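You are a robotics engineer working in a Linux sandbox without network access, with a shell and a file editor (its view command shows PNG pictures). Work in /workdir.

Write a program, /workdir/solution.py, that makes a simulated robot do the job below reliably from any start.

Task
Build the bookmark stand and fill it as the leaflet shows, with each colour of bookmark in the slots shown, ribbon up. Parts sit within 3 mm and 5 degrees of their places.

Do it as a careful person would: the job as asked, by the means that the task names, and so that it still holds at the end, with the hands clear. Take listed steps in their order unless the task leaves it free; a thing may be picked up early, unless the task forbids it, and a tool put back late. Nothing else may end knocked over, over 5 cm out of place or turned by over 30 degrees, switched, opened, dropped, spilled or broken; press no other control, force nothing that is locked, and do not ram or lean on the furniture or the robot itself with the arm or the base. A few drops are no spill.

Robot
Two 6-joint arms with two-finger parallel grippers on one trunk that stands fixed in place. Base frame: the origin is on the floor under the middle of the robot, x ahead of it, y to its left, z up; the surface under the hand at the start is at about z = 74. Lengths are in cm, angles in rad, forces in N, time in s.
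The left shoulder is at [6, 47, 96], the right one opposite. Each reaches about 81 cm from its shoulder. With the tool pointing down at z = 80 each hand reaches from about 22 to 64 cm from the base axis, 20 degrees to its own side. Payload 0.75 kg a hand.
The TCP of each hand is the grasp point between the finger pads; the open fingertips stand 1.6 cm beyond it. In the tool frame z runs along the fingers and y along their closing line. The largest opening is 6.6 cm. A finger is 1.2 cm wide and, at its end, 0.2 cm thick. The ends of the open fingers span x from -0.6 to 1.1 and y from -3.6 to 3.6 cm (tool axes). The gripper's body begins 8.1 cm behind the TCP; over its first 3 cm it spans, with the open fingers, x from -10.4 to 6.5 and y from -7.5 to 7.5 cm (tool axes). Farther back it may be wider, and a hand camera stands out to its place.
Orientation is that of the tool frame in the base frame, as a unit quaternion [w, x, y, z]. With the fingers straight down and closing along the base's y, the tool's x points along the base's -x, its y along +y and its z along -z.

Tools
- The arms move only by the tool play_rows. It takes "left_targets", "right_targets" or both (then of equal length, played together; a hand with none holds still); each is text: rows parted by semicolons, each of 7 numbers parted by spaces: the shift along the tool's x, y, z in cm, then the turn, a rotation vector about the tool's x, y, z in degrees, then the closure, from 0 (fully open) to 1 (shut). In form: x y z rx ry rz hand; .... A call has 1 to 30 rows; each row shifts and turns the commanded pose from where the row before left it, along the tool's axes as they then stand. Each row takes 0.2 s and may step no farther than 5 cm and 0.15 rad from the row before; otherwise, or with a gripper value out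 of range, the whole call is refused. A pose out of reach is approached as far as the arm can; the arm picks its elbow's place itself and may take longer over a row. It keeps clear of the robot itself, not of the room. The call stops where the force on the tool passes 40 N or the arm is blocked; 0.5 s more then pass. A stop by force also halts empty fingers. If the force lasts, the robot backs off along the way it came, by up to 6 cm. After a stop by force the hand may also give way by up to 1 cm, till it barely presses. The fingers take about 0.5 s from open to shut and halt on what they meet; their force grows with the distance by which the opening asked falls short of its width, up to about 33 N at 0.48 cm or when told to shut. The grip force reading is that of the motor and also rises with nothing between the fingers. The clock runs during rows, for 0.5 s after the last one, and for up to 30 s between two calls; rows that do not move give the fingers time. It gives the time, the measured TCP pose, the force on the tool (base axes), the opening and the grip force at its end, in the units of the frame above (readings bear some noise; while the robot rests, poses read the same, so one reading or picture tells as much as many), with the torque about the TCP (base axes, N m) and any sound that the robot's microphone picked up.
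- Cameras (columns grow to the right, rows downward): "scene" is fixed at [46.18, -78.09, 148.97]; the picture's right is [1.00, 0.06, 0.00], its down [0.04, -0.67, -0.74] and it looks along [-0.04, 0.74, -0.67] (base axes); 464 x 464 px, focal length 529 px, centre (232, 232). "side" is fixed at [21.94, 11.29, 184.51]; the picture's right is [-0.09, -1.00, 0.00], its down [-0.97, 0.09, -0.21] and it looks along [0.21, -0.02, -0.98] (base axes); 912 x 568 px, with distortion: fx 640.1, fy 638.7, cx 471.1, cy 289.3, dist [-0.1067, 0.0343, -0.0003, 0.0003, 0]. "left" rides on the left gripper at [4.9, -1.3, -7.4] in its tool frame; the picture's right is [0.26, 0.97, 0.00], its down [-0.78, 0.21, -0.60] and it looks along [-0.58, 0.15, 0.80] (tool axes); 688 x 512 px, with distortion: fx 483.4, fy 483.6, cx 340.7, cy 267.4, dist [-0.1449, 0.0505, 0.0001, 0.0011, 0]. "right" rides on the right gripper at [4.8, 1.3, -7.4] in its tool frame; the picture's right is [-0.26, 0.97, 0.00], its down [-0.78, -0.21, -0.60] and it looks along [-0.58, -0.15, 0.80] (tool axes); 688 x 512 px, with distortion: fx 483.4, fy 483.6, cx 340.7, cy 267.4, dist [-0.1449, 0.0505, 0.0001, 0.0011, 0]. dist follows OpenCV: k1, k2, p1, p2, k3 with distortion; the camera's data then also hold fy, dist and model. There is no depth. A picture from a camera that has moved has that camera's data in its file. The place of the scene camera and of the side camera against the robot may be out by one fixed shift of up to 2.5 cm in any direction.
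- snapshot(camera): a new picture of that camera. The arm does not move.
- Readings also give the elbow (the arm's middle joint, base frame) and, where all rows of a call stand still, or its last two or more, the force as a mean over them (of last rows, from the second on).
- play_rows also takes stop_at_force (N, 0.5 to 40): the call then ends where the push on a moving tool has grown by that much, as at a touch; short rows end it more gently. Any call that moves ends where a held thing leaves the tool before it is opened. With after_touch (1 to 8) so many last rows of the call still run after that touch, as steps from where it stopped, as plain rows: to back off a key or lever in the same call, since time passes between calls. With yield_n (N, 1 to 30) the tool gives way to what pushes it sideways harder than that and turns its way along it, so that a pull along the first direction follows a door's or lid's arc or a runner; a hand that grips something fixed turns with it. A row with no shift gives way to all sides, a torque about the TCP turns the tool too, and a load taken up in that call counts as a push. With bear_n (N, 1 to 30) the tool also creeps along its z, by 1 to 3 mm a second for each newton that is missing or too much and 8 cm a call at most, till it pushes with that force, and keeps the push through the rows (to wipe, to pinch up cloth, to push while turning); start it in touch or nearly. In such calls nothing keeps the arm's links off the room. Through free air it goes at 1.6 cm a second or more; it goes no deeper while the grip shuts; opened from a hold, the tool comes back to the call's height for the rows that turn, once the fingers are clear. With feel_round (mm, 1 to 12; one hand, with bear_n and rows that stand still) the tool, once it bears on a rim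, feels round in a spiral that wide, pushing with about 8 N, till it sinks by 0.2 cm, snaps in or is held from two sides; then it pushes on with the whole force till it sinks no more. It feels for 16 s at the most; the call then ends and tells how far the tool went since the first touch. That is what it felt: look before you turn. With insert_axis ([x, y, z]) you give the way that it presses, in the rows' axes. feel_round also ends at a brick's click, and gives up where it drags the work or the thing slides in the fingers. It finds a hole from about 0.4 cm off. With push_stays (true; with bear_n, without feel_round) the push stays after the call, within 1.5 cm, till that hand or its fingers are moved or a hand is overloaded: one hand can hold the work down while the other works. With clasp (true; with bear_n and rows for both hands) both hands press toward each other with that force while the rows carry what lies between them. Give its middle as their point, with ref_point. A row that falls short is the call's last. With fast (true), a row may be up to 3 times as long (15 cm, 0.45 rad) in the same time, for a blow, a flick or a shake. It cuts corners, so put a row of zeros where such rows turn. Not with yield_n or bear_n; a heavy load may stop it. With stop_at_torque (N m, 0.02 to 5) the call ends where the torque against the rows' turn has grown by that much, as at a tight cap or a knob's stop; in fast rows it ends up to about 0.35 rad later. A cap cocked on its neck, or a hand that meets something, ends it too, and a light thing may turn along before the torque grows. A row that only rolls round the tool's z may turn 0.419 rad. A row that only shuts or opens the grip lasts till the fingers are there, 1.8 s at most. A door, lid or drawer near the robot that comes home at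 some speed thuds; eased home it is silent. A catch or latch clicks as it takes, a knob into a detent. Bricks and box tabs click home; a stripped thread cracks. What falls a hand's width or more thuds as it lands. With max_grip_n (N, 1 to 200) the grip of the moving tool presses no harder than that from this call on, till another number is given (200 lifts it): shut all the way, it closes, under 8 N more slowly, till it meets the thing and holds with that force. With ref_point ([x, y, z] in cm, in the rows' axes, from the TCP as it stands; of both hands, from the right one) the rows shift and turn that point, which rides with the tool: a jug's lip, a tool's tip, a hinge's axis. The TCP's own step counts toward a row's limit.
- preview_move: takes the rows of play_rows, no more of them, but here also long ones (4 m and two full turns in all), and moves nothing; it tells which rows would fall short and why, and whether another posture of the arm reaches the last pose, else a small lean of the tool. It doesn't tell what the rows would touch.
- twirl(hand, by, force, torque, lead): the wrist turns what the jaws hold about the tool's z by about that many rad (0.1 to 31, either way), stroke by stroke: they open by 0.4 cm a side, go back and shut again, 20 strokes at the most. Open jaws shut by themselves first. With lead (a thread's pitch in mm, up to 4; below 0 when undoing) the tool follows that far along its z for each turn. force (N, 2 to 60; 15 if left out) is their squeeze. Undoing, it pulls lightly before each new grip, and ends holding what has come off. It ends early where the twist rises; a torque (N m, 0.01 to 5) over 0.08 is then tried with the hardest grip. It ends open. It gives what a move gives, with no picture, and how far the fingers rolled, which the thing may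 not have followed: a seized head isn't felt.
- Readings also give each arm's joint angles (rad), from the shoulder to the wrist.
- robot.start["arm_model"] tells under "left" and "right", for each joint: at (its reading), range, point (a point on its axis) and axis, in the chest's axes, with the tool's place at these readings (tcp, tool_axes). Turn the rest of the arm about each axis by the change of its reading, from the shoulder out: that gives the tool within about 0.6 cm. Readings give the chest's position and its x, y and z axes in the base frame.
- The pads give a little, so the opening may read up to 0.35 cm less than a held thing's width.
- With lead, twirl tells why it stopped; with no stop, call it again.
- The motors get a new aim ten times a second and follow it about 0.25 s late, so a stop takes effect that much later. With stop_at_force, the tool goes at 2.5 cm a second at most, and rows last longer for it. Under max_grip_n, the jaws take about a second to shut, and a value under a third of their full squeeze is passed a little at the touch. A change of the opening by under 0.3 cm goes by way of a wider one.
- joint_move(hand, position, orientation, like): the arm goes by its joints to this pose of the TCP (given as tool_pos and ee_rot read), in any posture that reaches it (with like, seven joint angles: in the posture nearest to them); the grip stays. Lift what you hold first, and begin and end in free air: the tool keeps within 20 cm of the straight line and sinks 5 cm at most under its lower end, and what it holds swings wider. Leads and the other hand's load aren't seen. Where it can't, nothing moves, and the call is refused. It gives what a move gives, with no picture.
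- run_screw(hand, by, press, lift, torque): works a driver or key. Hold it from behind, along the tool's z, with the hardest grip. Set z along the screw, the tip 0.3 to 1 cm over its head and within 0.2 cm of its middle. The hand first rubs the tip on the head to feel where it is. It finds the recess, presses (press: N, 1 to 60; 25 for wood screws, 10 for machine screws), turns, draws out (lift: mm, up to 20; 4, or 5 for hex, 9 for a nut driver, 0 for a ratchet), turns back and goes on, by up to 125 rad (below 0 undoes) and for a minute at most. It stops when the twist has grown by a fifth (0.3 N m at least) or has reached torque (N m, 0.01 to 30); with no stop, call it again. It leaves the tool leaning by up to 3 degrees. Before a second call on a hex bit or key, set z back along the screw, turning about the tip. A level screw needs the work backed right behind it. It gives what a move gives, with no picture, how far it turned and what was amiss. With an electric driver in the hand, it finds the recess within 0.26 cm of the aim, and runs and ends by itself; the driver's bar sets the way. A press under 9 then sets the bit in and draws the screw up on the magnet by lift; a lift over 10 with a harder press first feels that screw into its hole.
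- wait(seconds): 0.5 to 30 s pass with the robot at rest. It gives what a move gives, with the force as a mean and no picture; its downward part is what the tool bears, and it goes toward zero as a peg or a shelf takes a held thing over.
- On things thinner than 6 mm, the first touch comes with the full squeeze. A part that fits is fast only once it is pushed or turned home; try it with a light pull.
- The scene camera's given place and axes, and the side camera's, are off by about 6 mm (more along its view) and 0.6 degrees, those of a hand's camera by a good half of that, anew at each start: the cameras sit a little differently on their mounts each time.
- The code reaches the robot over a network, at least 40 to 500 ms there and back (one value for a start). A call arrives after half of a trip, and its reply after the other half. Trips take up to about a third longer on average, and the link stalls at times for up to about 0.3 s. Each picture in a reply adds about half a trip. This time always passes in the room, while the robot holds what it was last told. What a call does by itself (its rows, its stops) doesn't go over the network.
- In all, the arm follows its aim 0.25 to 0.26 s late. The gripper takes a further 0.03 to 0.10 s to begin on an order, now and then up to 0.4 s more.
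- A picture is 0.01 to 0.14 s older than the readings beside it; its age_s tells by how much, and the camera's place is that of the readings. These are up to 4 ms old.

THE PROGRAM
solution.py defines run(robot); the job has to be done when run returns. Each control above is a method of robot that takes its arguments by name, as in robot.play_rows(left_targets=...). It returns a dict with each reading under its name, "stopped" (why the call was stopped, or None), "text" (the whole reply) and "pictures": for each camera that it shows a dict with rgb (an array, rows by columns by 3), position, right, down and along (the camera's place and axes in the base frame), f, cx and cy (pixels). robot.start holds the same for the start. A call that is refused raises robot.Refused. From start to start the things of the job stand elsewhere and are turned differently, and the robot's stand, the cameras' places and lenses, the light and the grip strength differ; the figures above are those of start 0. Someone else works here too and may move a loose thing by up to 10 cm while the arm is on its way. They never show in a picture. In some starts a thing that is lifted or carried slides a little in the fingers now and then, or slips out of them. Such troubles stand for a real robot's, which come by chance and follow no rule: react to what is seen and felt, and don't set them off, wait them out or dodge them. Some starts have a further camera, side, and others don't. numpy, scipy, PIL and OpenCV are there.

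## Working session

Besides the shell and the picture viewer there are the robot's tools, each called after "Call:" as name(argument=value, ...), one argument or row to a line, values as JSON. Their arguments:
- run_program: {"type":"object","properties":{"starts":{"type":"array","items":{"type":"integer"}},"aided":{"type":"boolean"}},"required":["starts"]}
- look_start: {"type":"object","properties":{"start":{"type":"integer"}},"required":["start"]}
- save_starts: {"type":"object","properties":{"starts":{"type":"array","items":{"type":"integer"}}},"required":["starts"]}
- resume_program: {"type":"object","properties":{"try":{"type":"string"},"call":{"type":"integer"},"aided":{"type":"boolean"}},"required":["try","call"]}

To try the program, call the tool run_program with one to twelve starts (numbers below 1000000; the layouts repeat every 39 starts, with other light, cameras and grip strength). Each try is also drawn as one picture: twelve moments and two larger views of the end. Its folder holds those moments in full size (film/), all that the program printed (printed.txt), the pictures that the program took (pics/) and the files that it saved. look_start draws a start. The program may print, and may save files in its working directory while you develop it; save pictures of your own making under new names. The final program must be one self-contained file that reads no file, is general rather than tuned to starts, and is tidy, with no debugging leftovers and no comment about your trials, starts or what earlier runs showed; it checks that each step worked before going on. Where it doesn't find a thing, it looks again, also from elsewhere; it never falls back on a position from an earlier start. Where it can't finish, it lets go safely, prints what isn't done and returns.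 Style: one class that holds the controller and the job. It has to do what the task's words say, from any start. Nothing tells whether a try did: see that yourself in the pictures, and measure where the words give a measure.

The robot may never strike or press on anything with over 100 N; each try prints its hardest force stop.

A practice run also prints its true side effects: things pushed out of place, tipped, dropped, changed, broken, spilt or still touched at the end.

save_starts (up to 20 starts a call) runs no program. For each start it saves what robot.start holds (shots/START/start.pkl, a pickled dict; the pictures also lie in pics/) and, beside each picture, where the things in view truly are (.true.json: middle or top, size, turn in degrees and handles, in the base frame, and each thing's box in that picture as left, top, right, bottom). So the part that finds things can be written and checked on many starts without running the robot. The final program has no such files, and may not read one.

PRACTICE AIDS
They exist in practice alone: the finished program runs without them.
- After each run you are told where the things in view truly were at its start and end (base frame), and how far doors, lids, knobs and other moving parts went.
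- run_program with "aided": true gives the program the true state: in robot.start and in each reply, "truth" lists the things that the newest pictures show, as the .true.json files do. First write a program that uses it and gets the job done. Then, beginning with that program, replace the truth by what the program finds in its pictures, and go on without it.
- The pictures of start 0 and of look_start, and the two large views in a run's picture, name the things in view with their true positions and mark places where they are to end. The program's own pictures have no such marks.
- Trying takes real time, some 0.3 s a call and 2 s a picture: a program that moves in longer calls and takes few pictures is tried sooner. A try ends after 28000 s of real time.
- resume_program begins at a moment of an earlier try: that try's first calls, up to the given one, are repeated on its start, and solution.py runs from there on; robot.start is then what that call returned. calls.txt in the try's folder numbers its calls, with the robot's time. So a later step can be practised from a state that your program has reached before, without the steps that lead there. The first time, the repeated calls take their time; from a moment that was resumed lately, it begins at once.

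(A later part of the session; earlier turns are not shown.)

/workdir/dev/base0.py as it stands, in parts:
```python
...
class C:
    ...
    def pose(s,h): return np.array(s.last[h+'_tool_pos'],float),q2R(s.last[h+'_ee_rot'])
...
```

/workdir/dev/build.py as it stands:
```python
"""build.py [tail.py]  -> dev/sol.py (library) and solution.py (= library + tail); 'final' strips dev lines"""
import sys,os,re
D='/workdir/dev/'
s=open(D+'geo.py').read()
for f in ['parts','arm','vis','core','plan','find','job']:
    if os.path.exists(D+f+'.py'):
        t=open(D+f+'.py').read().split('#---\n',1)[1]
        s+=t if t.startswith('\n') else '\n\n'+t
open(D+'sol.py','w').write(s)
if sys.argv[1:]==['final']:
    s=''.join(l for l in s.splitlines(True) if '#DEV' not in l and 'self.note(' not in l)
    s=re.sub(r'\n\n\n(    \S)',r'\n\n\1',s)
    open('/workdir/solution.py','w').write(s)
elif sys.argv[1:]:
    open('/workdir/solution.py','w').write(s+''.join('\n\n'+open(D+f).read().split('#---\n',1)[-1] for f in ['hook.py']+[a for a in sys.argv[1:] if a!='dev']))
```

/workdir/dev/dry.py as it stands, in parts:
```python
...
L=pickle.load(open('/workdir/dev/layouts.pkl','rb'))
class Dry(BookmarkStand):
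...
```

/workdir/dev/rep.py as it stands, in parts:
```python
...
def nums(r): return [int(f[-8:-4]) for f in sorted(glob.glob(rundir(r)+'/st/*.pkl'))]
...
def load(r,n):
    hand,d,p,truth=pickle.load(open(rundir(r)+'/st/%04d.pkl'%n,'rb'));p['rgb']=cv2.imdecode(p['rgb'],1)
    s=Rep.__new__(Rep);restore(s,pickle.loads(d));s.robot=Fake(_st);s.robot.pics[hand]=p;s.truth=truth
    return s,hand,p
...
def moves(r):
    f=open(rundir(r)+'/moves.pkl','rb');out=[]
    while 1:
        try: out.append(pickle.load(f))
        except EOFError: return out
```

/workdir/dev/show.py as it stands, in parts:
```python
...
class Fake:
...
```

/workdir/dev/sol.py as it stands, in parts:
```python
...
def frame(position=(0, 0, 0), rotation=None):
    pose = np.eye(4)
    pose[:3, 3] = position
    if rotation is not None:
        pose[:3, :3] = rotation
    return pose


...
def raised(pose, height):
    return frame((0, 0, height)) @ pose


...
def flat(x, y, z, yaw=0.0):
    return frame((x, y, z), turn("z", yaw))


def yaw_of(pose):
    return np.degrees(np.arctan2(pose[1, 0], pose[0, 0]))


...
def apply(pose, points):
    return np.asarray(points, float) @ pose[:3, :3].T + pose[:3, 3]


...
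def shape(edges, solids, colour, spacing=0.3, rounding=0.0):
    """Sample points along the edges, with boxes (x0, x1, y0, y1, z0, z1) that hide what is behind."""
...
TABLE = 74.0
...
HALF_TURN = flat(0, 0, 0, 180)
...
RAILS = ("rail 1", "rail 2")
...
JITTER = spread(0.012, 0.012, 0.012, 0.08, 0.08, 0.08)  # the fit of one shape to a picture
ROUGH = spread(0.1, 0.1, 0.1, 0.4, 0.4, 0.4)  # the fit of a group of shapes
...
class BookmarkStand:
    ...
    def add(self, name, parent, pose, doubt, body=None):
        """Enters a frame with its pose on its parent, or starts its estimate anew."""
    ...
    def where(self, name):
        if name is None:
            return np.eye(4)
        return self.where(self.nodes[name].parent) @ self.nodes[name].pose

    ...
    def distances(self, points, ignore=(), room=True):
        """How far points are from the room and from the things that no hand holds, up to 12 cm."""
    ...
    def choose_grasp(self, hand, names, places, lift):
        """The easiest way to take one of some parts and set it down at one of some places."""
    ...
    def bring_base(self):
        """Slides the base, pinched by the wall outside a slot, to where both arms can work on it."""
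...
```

```bash
cd /workdir/dev; cat plan.py find.py; cat hook.py; cat rep.py
```

```text
#---

    # ------------------------------------------------------------ planning

    def room(self):
        """Boxes that no arm may enter: the table, the robot's own stand, and the leaflet and wall by the rack.

        Until the rack has been seen, the arms stay near the robot.
        """
        boxes = [(np.eye(4), (-99, -99, 0), (199, 99, TABLE)), (np.eye(4), (-99, -99, 0), (17.5, 99, 85))]
        if "room" in self.nodes:
            rack = self.where("room")
            boxes += [(rack, (-99, -99, 0), (-37, 99, 199)), (rack, (20, 16, 0), (199, 99, 10)),
                      (rack @ frame((0, 14, 0), turn("x", -30)), (-23, 0, 0), (23, 9, 32))]
        else:
            boxes += [(np.eye(4), (-99, 65, 0), (199, 199, 299)), (np.eye(4), (64, -99, 0), (199, 99, 299))]
        return [(pose, np.array([low]), np.array([high])) for pose, low, high in boxes]

    def distances(self, points, ignore=(), room=True):
        """How far points are from the room and from the things that no hand holds, up to 12 cm."""
        ignore = [*ignore, *map(self.held, HANDS)]
        solids = [(self.where(name), node.shape.low, node.shape.high)
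                  for name, node in self.nodes.items() if node.shape and name not in ignore]
        nearest = np.full(points.shape[:-1], 12.0)
        for pose, low, high in solids + (self.room() if room else []):
            local = apply(inv(pose), points)
            near = box_distance(local, low.min(0)[None], high.max(0)[None]) < nearest
            nearest[near] = np.minimum(nearest[near], box_distance(local[near], low, high))
        return nearest

    def load_balls(self, hand):
        name, balls = self.held(hand), hand_balls(hand, self.reading[hand + "_opening"])
        if name is None:
            return balls
        probes = apply(self.relative(name, hand), self.nodes[name].shape.probes)
        return np.vstack([balls, np.c_[probes, np.full(len(probes), 0.3)]])

    def clearance(self, hand, poses, balls=None, ignore=(), other=True):
        """For each tool pose, how far the arm and its load stay from everything else."""
        centres, radii = arm_balls(self.arms[hand].links, poses, self.load_balls(hand) if balls is None else balls)
        free = (self.distances(centres, ignore) - radii).min(1)
        return np.minimum(free, self.arm_gap(OTHER[hand], centres, radii) - 1) if other else free

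    def arm_gap(self, hand, centres, radii, poses=()):
        """How far sets of balls stay from an arm, as it stands and in any of some poses."""
        poses = np.array([self.where(hand), *poses])
        others, sizes = arm_balls(self.arms[hand].links, poses, self.load_balls(hand))
        gaps = cdist(centres.reshape(-1, 3), others.reshape(-1, 3)) - np.tile(sizes, len(poses))
        return (gaps.min(1).reshape(centres.shape[:2]) - radii).min(1)

    def reach(self, hand, poses):
        """How far the joints stay from their limits at these true tool poses."""
        angles = self.as_read(hand, poses)
        return np.minimum(angles - JOINT_LOW, JOINT_HIGH - angles).min(-1)

    def route(self, hand, goal, attempts=200):
        """A way for the joints to a tool pose, bowed as far as needed to keep clear; and how clear it is."""
        links, here = self.arms[hand].links, self.where(hand)
        first, last = inverse(links, here), inverse(links, goal)
        parts = np.linspace(0, 1, 41)[:, None]
        blend = np.hstack([(1 - parts) ** 3, 3 * parts * (1 - parts) ** 2, 3 * parts ** 2 * (1 - parts), parts ** 3])
        ends = np.minimum(self.clearance(hand, np.array([here, goal])), 3) - 0.2
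        if self.arm_gap(OTHER[hand], *arm_balls(links, goal[None], self.load_balls(hand)))[0] < 4:
            return -np.inf, None
        best = Record(spare=-np.inf)
        for attempt in range(attempts):
            if attempt < 24 or attempt % 5 == 0:
                lift, scatter = (0, 4, 8, 14, 22, 32)[attempt % 6], min(2 * (attempt // 6), 14)
                shifts = (0, 0, lift) + self.rng.normal(size=(2, 3)) * scatter
            else:
                shifts = best.shifts + self.rng.normal(size=(2, 3)) * 4
            bows = inverse(links, np.array([frame(shifts[0]) @ here, frame(shifts[1]) @ goal]))
            bows[:, 5] = (first[5], last[5]) + wrap(bows[:, 5] - (first[5], last[5]), 2 * np.pi)
            poses = tool_poses(links, blend @ np.vstack([first, np.clip(bows, JOINT_LOW, JOINT_HIGH), last]))
            needed = np.minimum(3, (ends + 0.15 * cdist(poses[:, :3, 3], poses[[0, -1], :3, 3])).min(1))
            spare = (self.clearance(hand, poses) - needed).min()
            if spare > best.spare:
                best = Record(spare=spare, poses=poses, shifts=shifts)
            if spare >= 0:
                break
        return best.spare, best.poses

    def travel(self, hand, goal, speed=4.5):
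        """Takes a hand to a pose through free air; the other arm makes way if it must."""
        other = OTHER[hand]
        spare, poses = self.route(hand, goal, 4 if self.held(hand) else 24)
        if spare < 0:
            if not self.held(other) and separation(self.where(other), HOME[other]) > 5:
                other_spare, other_poses = self.route(other, HOME[other])
                if other_spare > -1:
                    self.glide(other, other_poses, speed)
            spare, poses = self.route(hand, goal)
        if spare < -1:
            raise Trouble(f"the {hand} arm finds no free way")
        self.glide(hand, poses, speed)
        if not self.arms[hand].in_step and self.clearance(hand, goal[None])[0] > 0.8:
            self.renew_command(hand)

    def glide(self, hand, poses, speed):
        links = self.arms[hand].links
        gone = np.cumsum([0] + [separation(a, b) + 1e-6 for a, b in zip(poses, poses[1:])])
        angles = [np.interp(gone[-1] * eased(gone[-1], speed), gone, joint) for joint in inverse(links, poses).T]
        if not self.follow(hand, tool_poses(links, np.transpose(angles))):
            raise Trouble(f"the {hand} arm was stopped on its way: {self.reading['stopped']}")

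    def viewpoint(self, hand, points, distance, heading=None, pitch=55, avoid=()):
        """A free tool pose whose camera has a clear sight of some points, about along a heading and a pitch."""
        count, arm, target = 600, self.arms[hand], points.mean(0)
        outward = np.degrees(np.arctan2(*(target - arm.links.shoulder)[1::-1]))
        wishes = np.array([outward if heading is None else heading, pitch, 0, distance, 0, 0])
        offsets = self.rng.normal(size=(count, 6)) * self.rng.uniform(0.2, 1.5, (count, 1))
        choices = wishes + offsets * (30, 14, 10, 0.2 * distance, 0.06, 0.06)
        axes = turn("ZYX", choices[:, :3])
        sight = np.c_[choices[:, 4], choices[:, 5] - 0.16, np.ones(count)]
        aside = Rotation.from_rotvec(np.cross(sight / norm(sight, axis=1)[:, None], (0, 0, 1))).as_matrix()
        eyes = target - axes[:, :, 0] * np.maximum(choices[:, 3:4], 14)
        poses = frames(eyes, axes[:, :, [1, 2, 0]] @ aside) @ self.relative(hand, hand + " camera")
        cost = (offsets ** 2).sum(1) + 20 * np.maximum(0.25 - self.reach(hand, poses), 0)
        chosen = np.flatnonzero(self.reach(hand, poses) > 0.05)
        poses, eyes, cost = poses[chosen], eyes[chosen], cost[chosen]
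        if len(chosen):
            free = np.minimum(self.clearance(hand, poses, other=False),
                              self.arm_gap(OTHER[hand], *arm_balls(arm.links, poses, self.load_balls(hand)), avoid) - 2)
            cost += 1000 * (free < 3.2)
            for point in points:
                rays = eyes[:, None] + np.linspace(0, 0.8, 12)[:, None] * (point - eyes)[:, None]
                past_arm = self.arm_gap(OTHER[hand], rays, np.zeros(12), avoid)
                scene = [(self.nodes[name].shape, frame(-point) @ self.where(name))
                         for name in self.things() if self.nodes[name].parent not in HANDS]
                behind = np.mean([hidden(eyes - point - (0, 0, drop), scene) for drop in (0, 3)], 0)
                cost += (0.7 * np.maximum(4 - past_arm, 0) + 12 * behind) / len(points)
        if not len(chosen) or cost.min() > 1000:
            return None
        return poses[np.argmin(cost)]
#---

    # ------------------------------------------------------------ finding things

    def lay_out_kit(self):
        """Enters the things of the kit; the rack, the holder and the loose parts are yet to be found."""
        self.add("rack", None, np.eye(4), ROUGH, rack_shape())
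        for name, x in (("side 1", -7.2), ("side 2", 7.2)):
            self.add(name, "rack", flat(x, 9.4, 3.8), spread(0.1, 0.06, 0.06, 1, 0.5, 0.4), side_shape())
        for name, y, height, colour in (("sign", 0.8, 4.0, "rose"), ("back board", 5.0, 5.6, "sky")):
            self.add(name, "rack", flat(0, y, 0.8), spread(0.2, 0.06, 0.03, 1.5, 0.1, 0.3),
                     shape(*notched(0.2, height, 1.0), colour))
        self.add("holder", None, np.eye(4), ROUGH, holder_shape())
        for index, name in enumerate(BOOKMARKS):
            self.add(name, "holder", flat((index % 4 - 1.5) * 5.8, 9 * (index // 4) - 4.5, 1.0),
                     spread(0.08, 0.06, 0.03, 1.5, 0.4, 0.8), bookmark_shape(" ".join(PALETTE)))
        self.add("base", None, np.eye(4), ROUGH, base_shape())
        for name in RAILS:
            self.add(name, None, np.eye(4), ROUGH, rail_shape())
        for name in ("rack", "holder", "base", *RAILS):
            self.nodes[name].lost = True

    def missing(self):
        return [name for name, node in self.nodes.items() if node.lost]

    def suppose(self, name, pose, view):
        """Puts a thing where a search by colour saw it."""
        lying = spread(30, 30, 0.4, 3, 1.5, 90) if name in RAILS else spread(30, 30, 0.02, 0.05, 0.05, 90)
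        self.add(name, None, pose, lying)
        self.absorb(self.sensitivity(name, view.camera), inv(spread(1, 0.8, 1e4, 1e4, 1e4, 3)), JITTER)

    def discover(self, view, name):
        """Searches a picture for a thing and what rides on it."""
        taken = np.zeros_like(view.covered)
        for other in self.things():
            body = self.nodes[other].shape
            if body.colour != "white":
                paint(taken, view, apply(self.relative(other, view.camera), body.points))
        members = [(self.nodes[member].shape, self.relative(member, name)) for member in self.family(name)]
        rest, found = flat(0, 0, TABLE + 0.4 * (name in RAILS)), []
        node, last_place, doubt = self.nodes[name], self.where(name), self.doubt.copy()
        candidates = search_colours(view, self.where(view.camera), taken, members, rest, self.rng)
        for score, pose in candidates + [(float(last_place[2, 3] > 0), last_place)]:
            self.suppose(name, pose, view)
            fit = None
            for _ in range(2 if score > 0.08 else 0):
                fit = self.try_fit(view, name, ROUGH, together=True, start=fit and fit.pose)
                self.note("cand", name, score, pose, fit)
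                if fit and fit.good and fit.share > 0.45 and fit.edges * fit.colour > (0.28 if members[1:] else 0.55):
                    found.append((fit.edges * fit.colour * fit.share, pose, fit))
                if not fit or fit.edges > 0.8 or fit.colour < 0.35:
                    break
        node.pose, node.lost, self.doubt = last_place, True, doubt
        if found:
            _, pose, fit = max(found, key=lambda item: item[0])
            self.suppose(name, pose, view)
            self.correct(name, view.camera, fit.pose, fit.information, ROUGH)
            self.update(view, self.family(name))
            if name == "rack" and "room" not in self.nodes:
                self.add("room", None, flat(*self.where("rack")[:3, 3], -90), JITTER)

    def refit(self, view, name, slack):
        """Looks for a thing farther round its place; tells whether it is there."""
        for scale in (1, 9):
            fit = self.try_fit(view, name, scale * slack + ROUGH, together=True)
            if fit and fit.good and fit.weakest > 0.3:
                self.note("refit", name, inv(self.relative(name, view.camera)) @ fit.pose, fit.edges, fit.weakest)
                self.loosen(name, scale * slack)
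                self.correct(name, view.camera, fit.pose, fit.information, ROUGH)
                self.update(view, self.family(name))
                return True
        return False

    def sees(self, view, name, slack):
        """Whether a picture shows a thing at its place or near it."""
        fit = view.fits.get(name)
        return bool(fit) and (fit.good or fit.amount > 30 and self.refit(view, name, slack))

    def count_colours(self, view):
        """Adds up, for each bookmark in the holder, how much of it shows each colour."""
        if not any(fit.good for name, fit in view.fits.items() if name in self.family("holder")):
            return
        for name in self.family("holder")[1:]:
            body, pose = self.nodes[name].shape, self.relative(name, view.camera)
            inside = np.zeros_like(view.covered)
            paint(inside, view, apply(pose, box_corners(body.low[0], body.high[0])))
            inside = cv2.erode(inside, np.ones((7, 7))) > view.covered
            points = apply(pose, surface_points(body, 400, self.rng))
            pixels = project(view, points[~hidden(points, self.scene(view))])
            chroma = pick(view.chroma, pixels[in_picture(view, pixels) & pick(inside, pixels)])
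            self.votes[BOOKMARKS.index(name)] += [likeness(chroma * (1, 1, 0), colour) @ (1 - chroma[:, 2])
                                                  for colour in PALETTE]

    def sort_bookmarks(self):
        """Names the bookmarks' colours, two of each, looking from more sides while two could be mistaken."""
        for heading, pitch in ((0, 45), (50, 35), (-50, 35), (100, 50), (-100, 50), (140, 60), (-140, 60)):
            self.look_at("right", apply(self.where("holder"), (0, 0, 8)), 36 - abs(heading) / 10, heading, pitch)
            shares = self.votes / (self.votes.sum(1, keepdims=True) + 20)
            colours = linear_sum_assignment(np.tile(shares, 2), maximize=True)[1] % len(PALETTE)
            leads = shares[range(len(colours)), colours][:, None] - shares[:, colours]
            for name, colour in zip(BOOKMARKS, colours):
                self.nodes[name].shape.colour = PALETTE[colour]
            self.note("colours", heading, colours, shares[range(8), colours])
            if (leads + leads.T)[colours[:, None] != colours].min() > 0.5:
                return

    def look(self, hand, sought=None):
        """Takes a picture, corrects the estimate with it and searches it for what has moved or is missing.

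        A thing counts as moved if much of its outline is amiss; the one sought, unless most of it is in place.
        """
        for name in BOOKMARKS:
            if self.nodes[name].parent == "base":
                self.loosen(name, SWAY)
        view = self.update(self.snap(hand))
        for name in self.things():
            fits = [view.fits[member] for member in self.family(name) if member in view.fits]
            found = sum(fit.amount for fit in fits if fit.good)
            amiss = sum(fit.amount for fit in fits if not fit.good and not fit.faint)
            if self.nodes[name].parent is None and amiss >= (found if sought in self.family(name) else 70 + 3 * found):
                self.nodes[name].lost = not self.refit(view, name, spread(0.5, 0.5, 0.01, 0.02, 0.02, 2))
        for name in self.missing():
            self.discover(view, name)
        self.count_colours(view)
        return view

    def look_at(self, hand, points, distance, heading=None, pitch=55, avoid=()):
        pose = self.viewpoint(hand, np.array(points, float, ndmin=2), distance, heading, pitch, avoid)
        if pose is None:
            return None
        self.travel(hand, pose)
        return self.look(hand)
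#---
import pickle as _pk, time as _time, traceback as _tb, copy as _copy, os as _os
np.set_printoptions(linewidth=220, suppress=True, precision=2, legacy='1.25')
_TN = {'rack': ('wood parts board', 1.9), 'holder': ('bookmark holder', 1.6), 'base': ('stand base', .7), 'side': ('stepped side', 2.3),
       'rail': ('slotted rail', 1.1), 'sign': ('pink sign', 2), 'back': ('back board', 2.8), 'bookmark': (' bookmark', 7.7)}
_DEG = np.array([1, 1, 1, 57.3, 57.3, 57.3])
class Tap:
    def __init__(s, robot):
        s.r = robot; s.start = robot.start; s.Refused = robot.Refused; s.n = 0; s.truth = robot.start.get('truth'); s.f = open('log.txt', 'w', buffering=1); s.clock = 0; s.t0 = _time.time()
    def log(s, *a): print('%d|%.0f|' % (s.n, s.clock), *a, file=s.f)
    def snapshot(s, camera):
        r = s.r.snapshot(camera=camera); s.n += 1; s.pic = r['pictures'][camera]; s.truth = r.get('truth'); return r
    def __getattr__(s, k):
        def call(**kw):
            r = getattr(s.r, k)(**kw); s.n += 1; s.clock = r.get('clock', s.clock)
            extra = [l for l in r['text'].split('\n') if not l.startswith(('left_', 'right_', 'chest', 'clock', 'left joints', 'right joints'))]
            if extra or r.get('stopped'): s.log('TEXT', extra or r.get('stopped'))
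            return r
        return call
class Dev(BookmarkStand):
    def __init__(s, robot):
        s.depth = 0; _os.makedirs('st', exist_ok=True); super().__init__(Tap(robot))
    def note(s, *a):
        if isinstance(a[0], str) and a[0] == 'STEP': _pk.dump(s.state(), open('st/step%d.state' % s.robot.n, 'wb'))
        if isinstance(a[0], str) and a[0] == 'cand':
            f = a[4]; a = (a[0], a[1], '%.2f' % a[2], a[3][:2, 3], '%.0f' % yaw_of(a[3]), f and 'e%.2f c%.2f sh%.2f su%.1f' % (f.edges, f.colour, f.share, f.surprise))
        s.robot.log(*[round(float(x), 3) if isinstance(x, float) else untwist(x) * _DEG if isinstance(x, np.ndarray) and x.shape == (4, 4) else x for x in a])
    def state(s):
        d = {k: v for k, v in vars(s).items() if k not in ('robot', 'nodes', 'arms', 'reading')}
        d['reading'] = {k: v for k, v in s.reading.items() if k not in ('pictures', 'truth')}
        d['nodes'] = {n: Record(**{**vars(v), 'shape': v.shape and v.shape.colour}) for n, v in s.nodes.items()}
        d['arms'] = {h: Record(**{**vars(a), 'view': Record(cast=a.view.cast)}) for h, a in s.arms.items()}
        return d
    def snap(s, hand):
        d = _pk.dumps(s.state()); v = super().snap(hand); p = dict(s.robot.pic); p['rgb'] = cv2.imencode('.png', p['rgb'], [cv2.IMWRITE_PNG_COMPRESSION, 1])[1]
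        _pk.dump((hand, d, p, s.robot.truth), open('st/%04d.pkl' % s.robot.n, 'wb')); return v
    def play(s, hand, commands, **kw):
        a = s.arms[hand]; rec = dict(n=s.robot.n, hand=hand, q0=a.angles.copy(), c0=inverse(a.links, a.command), c=inverse(a.links, np.array(commands)), way=a.way.copy(), learnt=a.learnt.copy(), held=s.held(hand), by=[f.name for f in _tb.extract_stack(limit=5)][:-1])
        try: return super().play(hand, commands, **kw)
        finally:
            rec.update(q1=a.angles.copy(), F=s.reading[hand + '_contact_force'], o=s.reading[hand + '_opening']); _pk.dump(rec, open('moves.pkl', 'ab'))
    def finish(s): s.build(); s.persist(s.retire); s.note('DONE', [t.label for t in s.steps if not t.done])
    def true(s, n):
        key, dz = _TN[n.split()[0]]; T = s.where(n); c = apply(T, (0, 0, dz))
        t = [x for x in s.robot.truth or [] if x['name'].endswith(key)]
        if not t: return ''
        x = min(t, key=lambda x: norm(c - x['centre'])); e = c - x['centre']
        return '(%.1f %.1f %.1f y%.0f t%d/%.0f)' % (*e, wrap(yaw_of(T) - x['yaw'], 180), x['tilt'], np.degrees(np.arccos(min(1, T[2, 2]))))
    def update(s, view, names=None):
        v = super().update(view, names)
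        s.robot.log('SEE', view.camera[0], '; '.join('%s%s %.2f/%.2f/%.2f/%.0f/%.1f%s' % ('' if f.good else '!', n.replace('bookmark ', 'bm'), f.edges, f.weakest, f.colour, f.amount, f.surprise, s.true(n)) for n, f in v.fits.items() if not names or n in names))
        return v
def run(robot):
    try:
        if robot.start.get('clock', 9) > 1:
            d = _pk.load(open(open('/workdir/dev/resume.txt').read().strip(), 'rb'))
            s = Dev.__new__(Dev); st = _pk.load(open('/workdir/shots/0/start.pkl', 'rb')); s0 = BookmarkStand(Record(start=st)); vars(s).update(vars(s0)); vars(s).update(d); s.robot = Tap(robot); _os.makedirs('st', exist_ok=True)
            for n, v in s.nodes.items():
                if v.shape: v.shape = Record(**{**vars(s0.nodes[n].shape), 'colour': v.shape})
            s.steps = [Record(**{**vars(a), "part": b.part, "pose": b.pose, "done": b.done}) for a, b in zip(leaflet_steps(), s.steps)]
            s.finish()
        else:
            s = Dev(robot); s.work()
    except Exception: s.robot.log(_tb.format_exc()); print(_tb.format_exc()[-150:])
    s.robot.log('END real %.0f cpu %.0f' % (_time.time() - s.robot.t0, _time.process_time()))
from show import *
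import pickle,glob,sys,os
np.set_printoptions(linewidth=200,suppress=True,precision=2,legacy='1.25')
_st=pickle.load(open('/workdir/shots/0/start.pkl','rb'));_s0=BookmarkStand(Fake(_st))
class Rep(BookmarkStand):
    loud=True
    def note(s,*a):
        if not s.loud: return
        if a[0]=='cand': f=a[4];a=(a[0],a[1],'%.2f'%a[2],a[3][:2,3],'%.0f'%yaw_of(a[3]),f and 'e%.2f c%.2f sh%.2f su%.1f'%(f.edges,f.colour,f.share,f.surprise))
        print(*a)
def rundir(r): return sorted(glob.glob('/workdir/runs/%s'%(r if '_' in r else '*_start'+r).replace('_s','_s').replace('_start','_').replace('_','_start')))[-1]
def nums(r): return [int(f[-8:-4]) for f in sorted(glob.glob(rundir(r)+'/st/*.pkl'))]
def restore(s,d):
    vars(s).update(d)
    for n,v in s.nodes.items():
        if v.shape: v.shape=Record(**{**vars(_s0.nodes[n].shape),'colour':v.shape})
def load(r,n):
    hand,d,p,truth=pickle.load(open(rundir(r)+'/st/%04d.pkl'%n,'rb'));p['rgb']=cv2.imdecode(p['rgb'],1)
    s=Rep.__new__(Rep);restore(s,pickle.loads(d));s.robot=Fake(_st);s.robot.pics[hand]=p;s.truth=truth
    return s,hand,p
def fits(v): return '; '.join('%s%s %.2f/%.2f/%.0f'%('' if f.good else '!',n.replace('bookmark ','bm'),f.edges,f.colour,f.amount) for n,f in v.fits.items())
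if __name__=='__main__':
    ims=[];k=float(os.environ.get('K',.8));Rep.loud=bool(os.environ.get('V'))
    for a in sys.argv[1:]:
        if ':' in a: r,a=a.split(':')
        n=min(nums(r),key=lambda m:abs(m-int(a)));s,hand,p=load(r,n)
        v=s.snap(hand) if os.environ.get('PRIOR') else s.look(hand)
        if Rep.loud: print(n,hand,fits(v))
        im=p['rgb'][::-1,::-1].copy() if os.environ.get('RAW') else overlay(s,v,p['rgb'],max(1,k));cv2.putText(im,'%s:%d %s'%(r,n,hand[0]),(5,22),0,.7,(0,255,255),2);ims.append(im)
    save(grid(ims,min(len(ims),int(os.environ.get('C',2)))),k=min(1,k))
def moves(r):
    f=open(rundir(r)+'/moves.pkl','rb');out=[]
    while 1:
        try: out.append(pickle.load(f))
        except EOFError: return out
```

```bash
cd /workdir/dev; export OMP_NUM_THREADS=1; python3 build.py final; cp ../solution.py keep_final_030.py; python3 -c "
from rep import *
print(nums('030_81')[-40:])
for m in moves('030_81'):
    if 132<=m['n']<=200: print(m['n'],m['hand'],m['by'][-3:],m['F'],m['o'],m['held'])
"; grep -E '^(12[3-9]|1[3-9][0-9])\|' ../runs/030_start81/log.txt | grep -E 'rail 2' | cut -c1-100,101-400 | grep -oE '^[0-9]+\||cand.*|!?rail 2 [0-9][^;]*' | tr '\n' ' '
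```

```text
[69, 71, 79, 80, 82, 83, 85, 87, 91, 93, 95, 103, 104, 106, 107, 110, 117, 119, 123, 126, 128, 132, 134, 137, 146, 149, 159, 160, 162, 163, 167, 169, 171, 175, 177, 181, 183, 185, 187, 189]
132 left ['travel', 'glide', 'follow'] [-5.5, 4.0, 0.8] 6.6 None
134 left ['pick_up', 'reach_for', 'grip'] [-3.9, 1.8, -1.4] 4.01 None
135 left ['reach_for', 'move', 'follow'] [-0.6, 0.2, 2.2] 4.01 None
137 left ['pick_up', 'reach_for', 'grip'] [-0.5, 0.5, 0.0] 4.01 None
138 left ['reach_for', 'move', 'follow'] [-0.3, -0.2, 2.5] 4.01 None
139 left ['pick_up', 'reach_for', 'grip'] [-0.3, 1.1, 0.7] 2.33 None
140 left ['pick_up', 'move', 'follow'] [-0.4, -0.4, -4.3] 0.0 rail 2
141 left ['persist', 'back_off', 'grip'] [4.0, -1.1, -1.0] 6.58 None
142 right ['persist', 'back_off', 'grip'] [-0.2, -0.1, -1.0] 6.6 None
143 left ['travel', 'glide', 'follow'] [2.7, -0.2, -3.5] 6.58 None
146 left ['pick_up', 'reach_for', 'grip'] [1.7, -1.2, 0.2] 3.98 None
147 left ['reach_for', 'move', 'follow'] [-0.6, 0.3, 2.0] 3.98 None
149 left ['pick_up', 'reach_for', 'grip'] [0.7, -0.3, 0.1] 3.98 None
150 left ['reach_for', 'move', 'follow'] [1.8, 0.3, 1.8] 3.98 None
151 left ['pick_up', 'reach_for', 'grip'] [-4.1, 1.5, 0.1] 2.33 None
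152 left ['pick_up', 'move', 'follow'] [0.5, 0.0, -5.0] 2.33 rail 1
153 left ['fit_part', 'pick_up', 'grip'] [0.2, 0.3, -2.7] 2.33 rail 1
154 right ['travel', 'glide', 'follow'] [0.3, 1.0, -3.6] 6.6 None
155 left ['travel', 'glide', 'follow'] [0.2, -0.4, 0.7] 2.33 rail 1
157 right ['travel', 'glide', 'follow'] [0.4, 1.2, 3.3] 6.6 None
160 left ['insert', 'move', 'follow'] [-3.9, 6.3, 0.4] 2.33 rail 1
163 left ['<genexpr>', 'passes', 'settle'] [-0.3, 0.9, 1.8] 2.33 rail 1
164 left ['<genexpr>', 'passes', 'settle'] [-2.7, 3.6, -0.1] 2.33 rail 1
165 left ['passes', 'move', 'follow'] [-0.3, -1.4, 1.9] 2.33 rail 1
167 left ['passes', 'move', 'follow'] [-3.5, 6.7, 0.0] 2.33 rail 1
169 left ['seats', 'move', 'follow'] [-0.4, 1.3, 4.5] 2.33 rail 1
171 left ['fit_part', 'let_go', 'grip'] [-1.6, 4.4, -2.0] 2.74 None
172 left ['let_go', 'move', 'follow'] [0.9, -0.3, -3.4] 2.71 None
173 left ['fit_part', 'let_go', 'grip'] [1.4, -2.2, 0.1] 6.6 None
175 left ['travel', 'glide', 'follow'] [0.2, -0.8, 2.5] 6.6 None
177 left ['persist', 'back_off', 'grip'] [-5.6, 1.7, -0.3] 6.6 None
178 right ['persist', 'back_off', 'grip'] [0.8, 2.2, -0.5] 6.6 None
179 left ['travel', 'glide', 'follow'] [5.8, -2.9, 1.2] 6.6 None
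181 left ['travel', 'glide', 'follow'] [4.7, -1.9, 1.6] 6.6 None
183 right ['travel', 'glide', 'follow'] [-2.1, 0.5, -4.2] 6.6 None
185 left ['travel', 'glide', 'follow'] [-4.4, 7.3, -2.7] 6.6 None
187 left ['travel', 'glide', 'follow'] [0.9, -0.9, 2.0] 6.6 None
189 left ['persist', 'back_off', 'grip'] [-1.7, 0.8, -1.8] 6.6 None
190 right ['persist', 'back_off', 'grip'] [-0.3, 0.5, -0.2] 6.6 None
191 left ['persist', 'back_off', 'grip'] [0.0, 0.1, -1.3] 6.6 None
192 right ['persist', 'back_off', 'grip'] [1.1, 0.7, -1.0] 6.6 None
193 left ['persist', 'back_off', 'grip'] [-0.4, 0.3, -1.5] 6.6 None
194 right ['persist', 'back_off', 'grip'] [-0.5, 0.5, -0.5] 6.6 None
195 left ['persist', 'back_off', 'grip'] [-1.1, -0.2, -1.4] 6.6 None
196 right ['persist', 'back_off', 'grip'] [-2.5, -0.8, -1.6] 6.6 None
197 left ['retire', 'back_off', 'grip'] [-0.9, 0.1, -0.4] 6.6 None
198 right ['retire', 'back_off', 'grip'] [-0.2, 0.5, -0.3] 6.6 None
199 left ['travel', 'glide', 'follow'] [-3.1, -0.6, -2.8] 6.6 None
200 right ['travel', 'glide', 'follow'] [4.3, 1.0, 2.9] 6.6 None
123| rail 2 0.0 [0. 0. 1.] 0 -92.286 0.0 126| rail 2 0.80/0.77/0.93/128/0.3(-0.4 -0.1 0.0 y-0 t0/0) 128| !rail 2 0.04/0.01/0.00/143/0.4(8.2 3.6 0.0 y1 t0/0) 128| cand rail 2 0.22 [26.89 26.47] -80 e0.82 c0.84 sh0.16 su3.9 128| cand rail 2 0.20 [28.96 27.73] -65 e0.15 c0.61 sh0.23 su0.5 128| cand rail 2 0.20 [28.96 27.73] -65 e0.16 c0.63 sh0.22 su0.4 128| cand rail 2 0.17 [21.11 27.29] -118 e0.22 c0.58 sh0.12 su0.9 128| cand rail 2 0.17 [21.11 27.29] -118 e0.15 c0.50 sh0.13 su0.6 128| cand rail 2 1.00 [33.82 36.05] 90 e0.34 c0.00 sh0.66 su0.7 128| 132| cand rail 2 0.61 [25.04 32.25] -91 e0.98 c0.92 sh0.67 su0.8 132| cand rail 2 0.52 [25.07 32.18] 89 e0.98 c0.92 sh0.67 su0.8 132| cand rail 2 0.49 [45.02 27.77] -88 e0.45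 c0.67 sh1.00 su5.0 132| cand rail 2 0.49 [45.02 27.77] -88 e0.92 c0.90 sh1.00 su2.7 132| cand rail 2 1.00 [33.82 36.05] 90 e0.26 c0.00 sh1.00 su0.4 132| rail 2 0.91/0.67/0.90/172/1.0(-0.8 -0.2 0.5 y1 t0/1) 132| rail 2 0.335 [0. 0. 1.] 0 -92.287 0.0 134| rail 2 0.93/0.79/0.92/132/2.8(-0.4 -0.3 0.0 y0 t0/1) 137| rail 2 0.95/0.74/0.92/134/0.4(-0.5 -0.3 0.0 y0 t0/1) 141| 141| 146| rail 2 0.99/0.85/0.95/102/1.1(-0.4 -0.2 -0.0 y-0 t0/1) 149| rail 2 0.98/0.74/0.96/136/0.7(-0.4 -0.2 0.0 y-0 t0/1) 162| 175| !rail 2 0.02/0.10/0.02/31/0.0(24.6 -5.2 0.8 y2 t0/1) 175| rail 2 0.45 [0. 0. 1.] 0 -92.332 0.0 177| !rail 2 0.00/0.02/0.30/128/0.0(24.6 -5.2 0.8 y2 t0/1) 177| cand rail 2 0.14 [41.01 16.36] -2 e0.26 c0.17 sh0.44 su1.9 177| cand rail 2 0.14 [49.23 26.59] -103 e0.05 c0.36 sh0.61 su0.9 177| cand rail 2 0.14 [49.23 26.59] -103 e0.03 c0.36 sh0.60 su0.3 177| cand rail 2 0.13 [53.73 15.9 ] 177 e0.54 c0.20 sh0.69 su1.7 177| cand rail 2 1.00 [50.21 27.31] -89 e0.25 c0.06 sh0.61 su3.8 177| 181| cand rail 2 0.14 [46.87 21.9 ] -106 e0.01 c0.36 sh0.80 su0.5 181| cand rail 2 0.14 [46.87 21.9 ] -106 e0.02 c0.33 sh0.81 su1.0 181| cand rail 2 0.13 [47.31 21.57] 74 e0.01 c0.33 sh0.81 su1.0 181| cand rail 2 0.12 [46.02 17.04] 67 e0.02 c0.34 sh0.63 su1.5 181| cand rail 2 1.00 [50.21 27.31] -89 e0.38 c0.05 sh1.00 su3.3 183| cand rail 2 0.18 [66.82 25.41] 1 e0.17 c0.23 sh1.00 su1.8 183| cand rail 2 0.18 [66.49 23.29] 13 e0.23 c0.32 sh1.00 su0.7 183| cand rail 2 0.12 [66.88 15.97] 0 e0.26 c0.29 sh0.77 su2.6 183| cand rail 2 1.00 [50.21 27.31] -89 e0.31 c0.01 sh0.87 su2.6 185| cand rail 2 0.12 [66.   26.56] -4 e0.08 c0.39 sh0.59 su1.2 185| cand rail 2 0.12 [66.   26.56] -4 e0.15 c0.38 sh0.60 su0.5 185| cand rail 2 1.00 [50.21 27.31] -89 None 187| cand rail 2 0.21 [46.07 26.89] -90 e0.18 c0.36 sh0.77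 su3.2 187| cand rail 2 0.21 [46.07 26.89] -90 e0.26 c0.15 sh0.75 su1.6 187| cand rail 2 0.20 [45.84 26.76] -85 e0.26 c0.15 sh0.75 su4.7 187| cand rail 2 0.18 [45.61 25.6 ] 97 e0.26 c0.15 sh0.75 su4.6 187| cand rail 2 1.00 [50.21 27.31] -89 e0.29 c0.09 sh0.56 su2.2 189| cand rail 2 0.68 [25.11 31.88] 87 e0.97 c0.92 sh0.78 su1.1 189| cand rail 2 0.67 [25.05 32.65] -93 e0.97 c0.92 sh0.78 su1.1 189| cand rail 2 0.36 [45.08 27.18] -89 e0.40 c0.20 sh1.00 su4.2 189| cand rail 2 1.00 [50.21 27.31] -89 e0.27 c0.43 sh1.00 su2.0 189| cand rail 2 1.00 [50.21 27.31] -89 e0.27 c0.42 sh1.00 su0.0 189| rail 2 0.96/0.79/0.92/177/0.4(-0.3 -0.2 0.1 y-1 t0/2) 189| 191| 193| 195| 197| 
```

```bash
cd /workdir/dev; export OMP_NUM_THREADS=1; K=0.6 C=3 python3 rep.py 030_81:128 135 142 177 185 189
```

```text
(no output)
```

View /workdir/my/m.jpg

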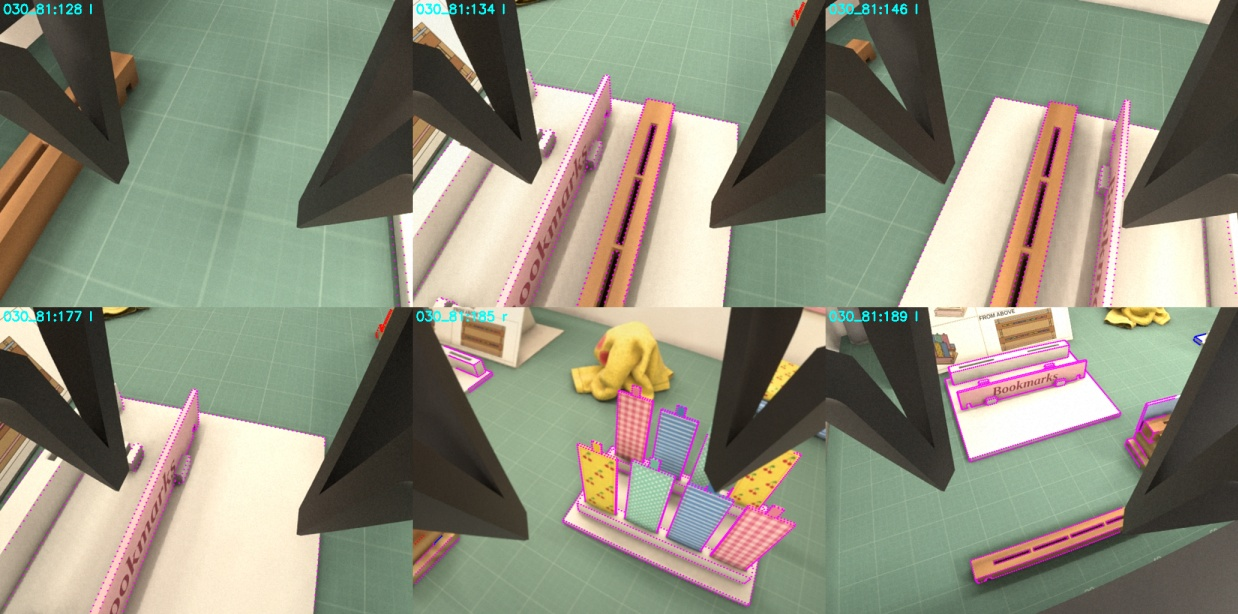

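```bash
cd /workdir/dev; cat dry.py; cat d14.py; sed -n '/def rail_shape/,/^def [a-z_]*(/p' parts.py | head -30
```

```text
"""kinematic dry run of the planner on all layouts (no pictures)"""
from show import *
import pickle,sys,time,traceback
from sol import *
np.set_printoptions(linewidth=200,suppress=True,precision=1,legacy='1.25')
import sol,os
if os.environ.get('W'): x,y,w=map(float,os.environ['W'].split(','));sol.WORKPLACE=flat(x,y,74,w)
L=pickle.load(open('/workdir/dev/layouts.pkl','rb'))
class Dry(BookmarkStand):
    def note(s,*a):
        if a[0]=='grasp': s.out.append('%s:%d,%.0f/%d/%.1f'%(a[1].replace('bookmark ','b').replace('side ','s').replace('rail ','r').replace('back board','bb')+('*' if a[3][1] else ''),a[4],a[6],a[5],a[2]))
        if a[0]=='slide': s.out.append('%s c%.1f sp%.1f'%(a[1][0],*a[2:]))
        if a[0]=='TROUBLE': s.out.append('TROUBLE '+a[1])
        if a[0]=='DONE' and a[1]: s.out.append('UNDONE %d'%len(a[1]))
        if a[0]=='nudge': s.out.append('n%d'%a[-1]);t=s.steps[a[-1]+6];s.add(t.part,'base',t.pose,SEATED)
        if a[0]=='STEP' and a[1]=='tidy_bookmarks':
            for t in s.steps[6:]: s.add(t.part,'base',t.pose@frame(rotation=turn('x',np.random.choice([-4.7,-2,2,4.7]))),SEATED)
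    def came_along(s,*a): return False
    def settle(s,*a): return True
    def look(s,hand,sought=None): return Record(fits={})
    def sees(s,*a): return True
    def sort_bookmarks(s): pass
    def renew_command(s,h): pass
    def snap(s,h): return None
    def calibrate_camera(s,*a): return True
    def follow(s,hand,poses,**k):
        m=s.reach(hand,np.array(poses)).min()
        if m<-.03: s.out.append('REACH%.2f'%m)
        s.rows+=len(poses);s.set_angles(hand,poses[-1]);return True
    def grip(s,hand,o,**k): s.reading[hand+'_opening']=max(o,s.g.width);return max(o,s.g.width)
    def reach_for(s,h,g): s.g=g;super().reach_for(h,g)
    def route(s,h,g,n=200):
        r=super().route(h,g,n)
        if r[0]<-.3 and n==200: s.out.append('route%s%.1f/%.1f%s'%(h[0],r[0],s.clearance(h,r[1]).min(),'H'*bool(s.held(h))))
        return r
    def viewpoint(s,*a):
        r=super().viewpoint(*a)
        if r is None: s.out.append('NOVIEW')
        elif os.environ.get('VW') and s.held(OTHER[a[0]]):
            e=apply(inv(s.where('base'))@r@s.nodes[a[0]+' camera'].pose,(0,0,0))-apply(inv(s.where('base')),a[1][:2].mean(0));eye=(r@s.nodes[a[0]+' camera'].pose)[:3,3]
            hid=sum(hidden((eye-p)[None],[(s.nodes[n].shape,frame(-p)@s.where(n)) for n in s.things() if s.nodes[n].parent not in HANDS])[0] for p in a[1])
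            s.out.append('<a%.0f p%.0f h%d>'%(np.degrees(np.arctan2(abs(e[0]),-e[1])),np.degrees(np.arcsin(e[2]/norm(e))),hid))
        return r
sol.print=lambda *a:None
for k in map(int,sys.argv[1:]):
    st=pickle.load(open(f'/workdir/shots/{k}/start.pkl','rb'));s=Dry(Fake(st));s.out=[];s.rows=0;r=0;t=time.time()
    for c,T in L[k]:
        if c=='orange': r+=1
        n={'pine':'base','orange':'rail %d'%r,'rack':'rack','holder':'holder'}.get(c)
        if n: s.add(n,None,T,ROUGH)
    s.add('room',None,s.where('rack'),JITTER)
    for n in BOOKMARKS: s.nodes[n].shape.colour=min(L[k],key=lambda x:norm((x[1]-s.where(n))[:3,3]))[0]
    try: s.work()
    except Trouble as e: s.out.append('TROUBLE '+str(e))
    print(k,'%.0fs %d'%(time.time()-t,s.rows),*s.out,flush=True)
import glob,re,sys,pickle,numpy as np
def arr(l): return np.array(re.search(r'\[([^\]]*)\]',l).group(1).split(),float)
for d in sorted(sum((glob.glob('/workdir/runs/%s_*'%r) for r in sys.argv[1:]),[])):
    out=[];first=False
    for l in open(d+'/log.txt'):
        m=re.search(r'\| grasp (\w+).* (\S+) \[',l)
        if m:
            kind=m.group(1);first=True
            if kind=='rail' and float(m.group(2))>7: out.append('SLOTPINCH')
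        if '| in hand' in l and first:
            a=arr(l);first=False
            if abs(a[2])>.4 or abs(a[4])>3: out.append('%s %.1f/%.0f'%(kind[:4],a[2],a[4]))
    seen={};moved=[]
    for f in sorted(glob.glob(d+'/st/*.pkl'))[::6]:
        for t in pickle.load(open(f,'rb'))[3] or []:
            if t['name'] in('bookmark holder','wood parts board'):
                c=np.array(t['centre']);p=seen.get(t['name'],c);seen[t['name']]=c
                if np.linalg.norm(c-p)>1: moved.append((t['name'][-6:],p[:2].tolist(),c[:2].tolist()))
    if out or moved: print(d[14:],', '.join(out),moved or '')
def rail_shape():
    edges, _ = notched(1.2, 2.2, 0.8)
    solids = notched(1.2, 2.0, 0.8)[1] + [(-12.6, 12.6, 0.33, 1.2, 0.8, 2.2), (-12.6, 12.6, -1.2, -0.33, 0.8, 2.2)]
    for x in SLOTS:
        edges += rim(x - 2.3, x + 2.3, -0.2, 0.2, 2.07)
    return shape(edges, solids, "orange")


def bookmark_shape(colour):
```

View /workdir/start0/pics/000_side.png

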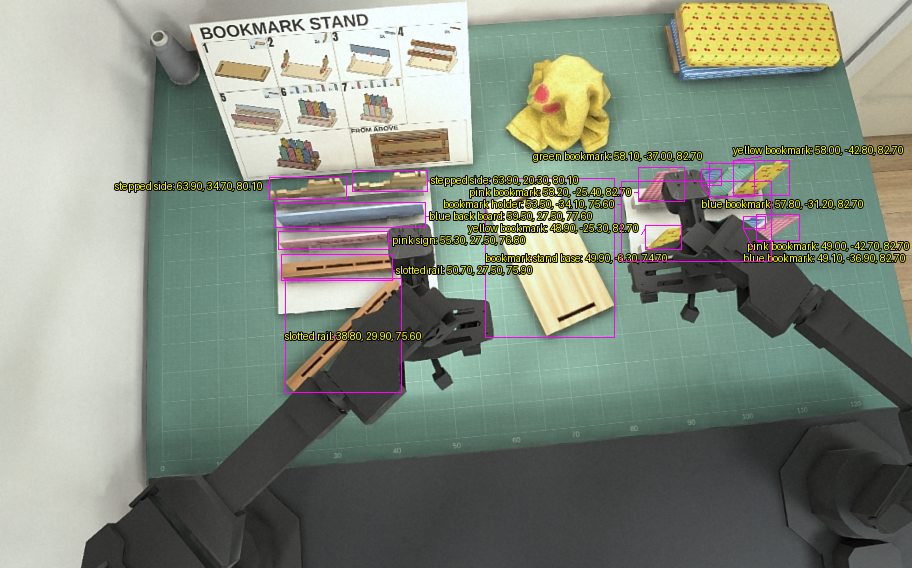

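```bash
cd /workdir/dev; export OMP_NUM_THREADS=1; cat > mc.py <<'E'
"""how often is a thing that was moved by <=10 cm out of reach?"""
import sys
args=sys.argv[1:];sys.argv=sys.argv[:1]
from dry import *
rng=np.random.default_rng(1)
for k in map(int,args):
    st=pickle.load(open(f'/workdir/shots/{k}/start.pkl','rb'));s=Dry(Fake(st));s.out=[];s.rows=0;r=0
    for c,T in L[k]:
        if c=='orange': r+=1
        n={'pine':'base','orange':'rail %d'%r,'rack':'rack','holder':'holder'}.get(c)
        if n: s.add(n,None,T,ROUGH)
    s.add('room',None,s.where('rack'),JITTER)
    first={n:s.where(n) for n in RAILS}
    s.bring_base()
    step=s.steps[3];out=[]
    for n in RAILS:
        T=s.where(n);bad=[];tot=0
        for i in range(200):
            if tot>=14: break
            a=rng.uniform(0,6.28);d=rng.uniform(5,10);P=frame((d*np.cos(a),d*np.sin(a),0))@T
            P=flat(*P[:2,3],TABLE,yaw_of(P))
            pts=apply(P,s.nodes[n].shape.probes*(1,1,0)+(0,0,.4))
            if s.distances(pts,[n,'rack'],room=True).min()<.3: continue
            if s.distances(pts,[n],room=False).min()<.1: P=raised(P,.8)
            if s.distances(pts+(0,0,1.2),[n],room=False).min()<.3: continue
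            tot+=1;s.add(n,None,P,ROUGH)
            try: s.choose_grasp('left',[n],s.where('base')@step.slant@[step.pose,step.pose@HALF_TURN],step.gates[0]+2.2)
            except Trouble: bad.append('%.0f,%.0f'%tuple(P[:2,3]))
        s.add(n,None,T,ROUGH)
        out.append('%s%.0f,%.0f,%.0f: %d/%d %s'%('P '*(norm(T-first[n])>1),*T[:2,3],yaw_of(T)%180,len(bad),tot,' '.join(bad)))
    print(k,' | '.join(out),flush=True)
E
python3 build.py dev; (python3 mc.py $(seq 0 2 38) > /tmp/a.txt & python3 mc.py $(seq 1 2 38) > /tmp/b.txt; wait); cat /tmp/a.txt /tmp/b.txt | sort -n
```

```text
Traceback (most recent call last):
  File "/workdir/dev/mc.py", line 30, in <module>
    out.append('%s%.0f,%.0f,%.0f: %d/%d %s'%('P '*(norm(T-first[n])>1),*T[:2,3],yaw_of(T)%180,len(bad),tot,' '.join(bad)))
                                             ~~~~^^~~~~~~~~~~~~~~~~~~~
TypeError: can't multiply sequence by non-int of type 'numpy.bool'
Traceback (most recent call last):
  File "/workdir/dev/mc.py", line 30, in <module>
    out.append('%s%.0f,%.0f,%.0f: %d/%d %s'%('P '*(norm(T-first[n])>1),*T[:2,3],yaw_of(T)%180,len(bad),tot,' '.join(bad)))
                                             ~~~~^^~~~~~~~~~~~~~~~~~~~
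TypeError: can't multiply sequence by non-int of type 'numpy.bool'
```

```bash
cd /workdir/dev; export OMP_NUM_THREADS=1; sed -i "s/'P '\*(norm(T-first\[n\])>1)/'P '*int(norm(T-first[n])>1)/" mc.py; (python3 mc.py $(seq 0 2 38) > /tmp/a.txt & python3 mc.py $(seq 1 2 38) > /tmp/b.txt; wait); cat /tmp/a.txt /tmp/b.txt | sort -n
```

```text
0 39,30,130: 0/14  | 51,28,90: 0/14 
1 35,33,113: 0/14  | 51,28,90: 0/14 
2 P 34,40,30: 0/14  | 46,22,90: 0/14 
3 P 34,36,90: 0/14  | 51,28,90: 0/14 
4 P 36,40,60: 0/14  | 43,33,53: 0/14 
5 P 34,36,90: 0/14  | 51,28,90: 0/14 
6 40,38,90: 0/14  | 34,34,90: 1/14 25,36
7 46,36,77: 0/14  | 33,42,111: 0/14 
8 37,47,70: 0/14  | 46,43,90: 1/14 55,45
9 49,32,77: 0/14  | 40,32,85: 0/14 
10 P 32,40,60: 0/14  | P 30,52,60: 0/14 
11 40,32,90: 0/14  | P 30,36,90: 3/14 24,43 24,40 21,38
12 36,35,52: 0/14  | P 32,48,60: 0/14 
13 35,43,63: 0/14  | 51,42,90: 0/14 
14 37,46,74: 0/14  | 46,38,90: 0/14 
15 39,40,126: 0/14  | 51,37,91: 0/14 
16 P 30,36,90: 6/14 22,37 21,33 23,38 24,30 22,42 24,43 | 40,31,93: 0/14 
17 P 30,36,90: 3/14 21,39 23,42 22,40 | 46,32,90: 0/14 
18 40,42,90: 0/14  | 46,42,90: 0/14 
19 29,39,91: 4/14 22,38 23,45 24,41 20,41 | 46,38,90: 0/14 
20 40,36,117: 0/14  | 51,28,90: 0/14 
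21 46,38,80: 0/14  | P 34,36,60: 0/14 
22 39,36,97: 0/14  | 46,32,90: 0/14 
23 P 30,36,90: 5/14 24,30 22,42 24,43 20,37 24,34 | 46,32,90: 0/14 
24 P 34,36,90: 0/14  | 51,28,90: 0/14 
25 43,39,100: 0/14  | P 32,40,90: 4/14 23,42 25,38 22,40 25,41
26 49,31,90: 0/14  | P 38,36,90: 0/14 
27 39,37,98: 0/14  | 46,36,88: 0/14 
28 39,34,99: 0/14  | 46,26,89: 0/14 
29 44,34,99: 0/14  | 51,28,90: 0/14 
30 P 30,36,90: 6/14 23,37 25,34 25,37 21,36 25,33 20,38 | 41,36,81: 0/14 
31 P 40,56,0: 4/14 42,63 37,64 44,61 34,64 | 35,37,118: 0/14 
32 45,28,90: 0/14  | P 34,36,90: 0/14 
33 37,34,125: 0/14  | P 40,52,180: 6/14 34,58 45,59 42,58 37,61 35,57 41,60
34 P 34,40,30: 0/14  | 46,22,90: 0/14 
35 40,32,90: 0/14  | 45,35,95: 0/14 
36 41,31,86: 0/14  | 51,28,90: 0/14 
37 34,28,121: 0/14  | 51,28,90: 0/14 
38 P 30,36,90: 5/14 24,42 25,31 24,38 24,38 23,36 | 46,28,90: 0/14 
```

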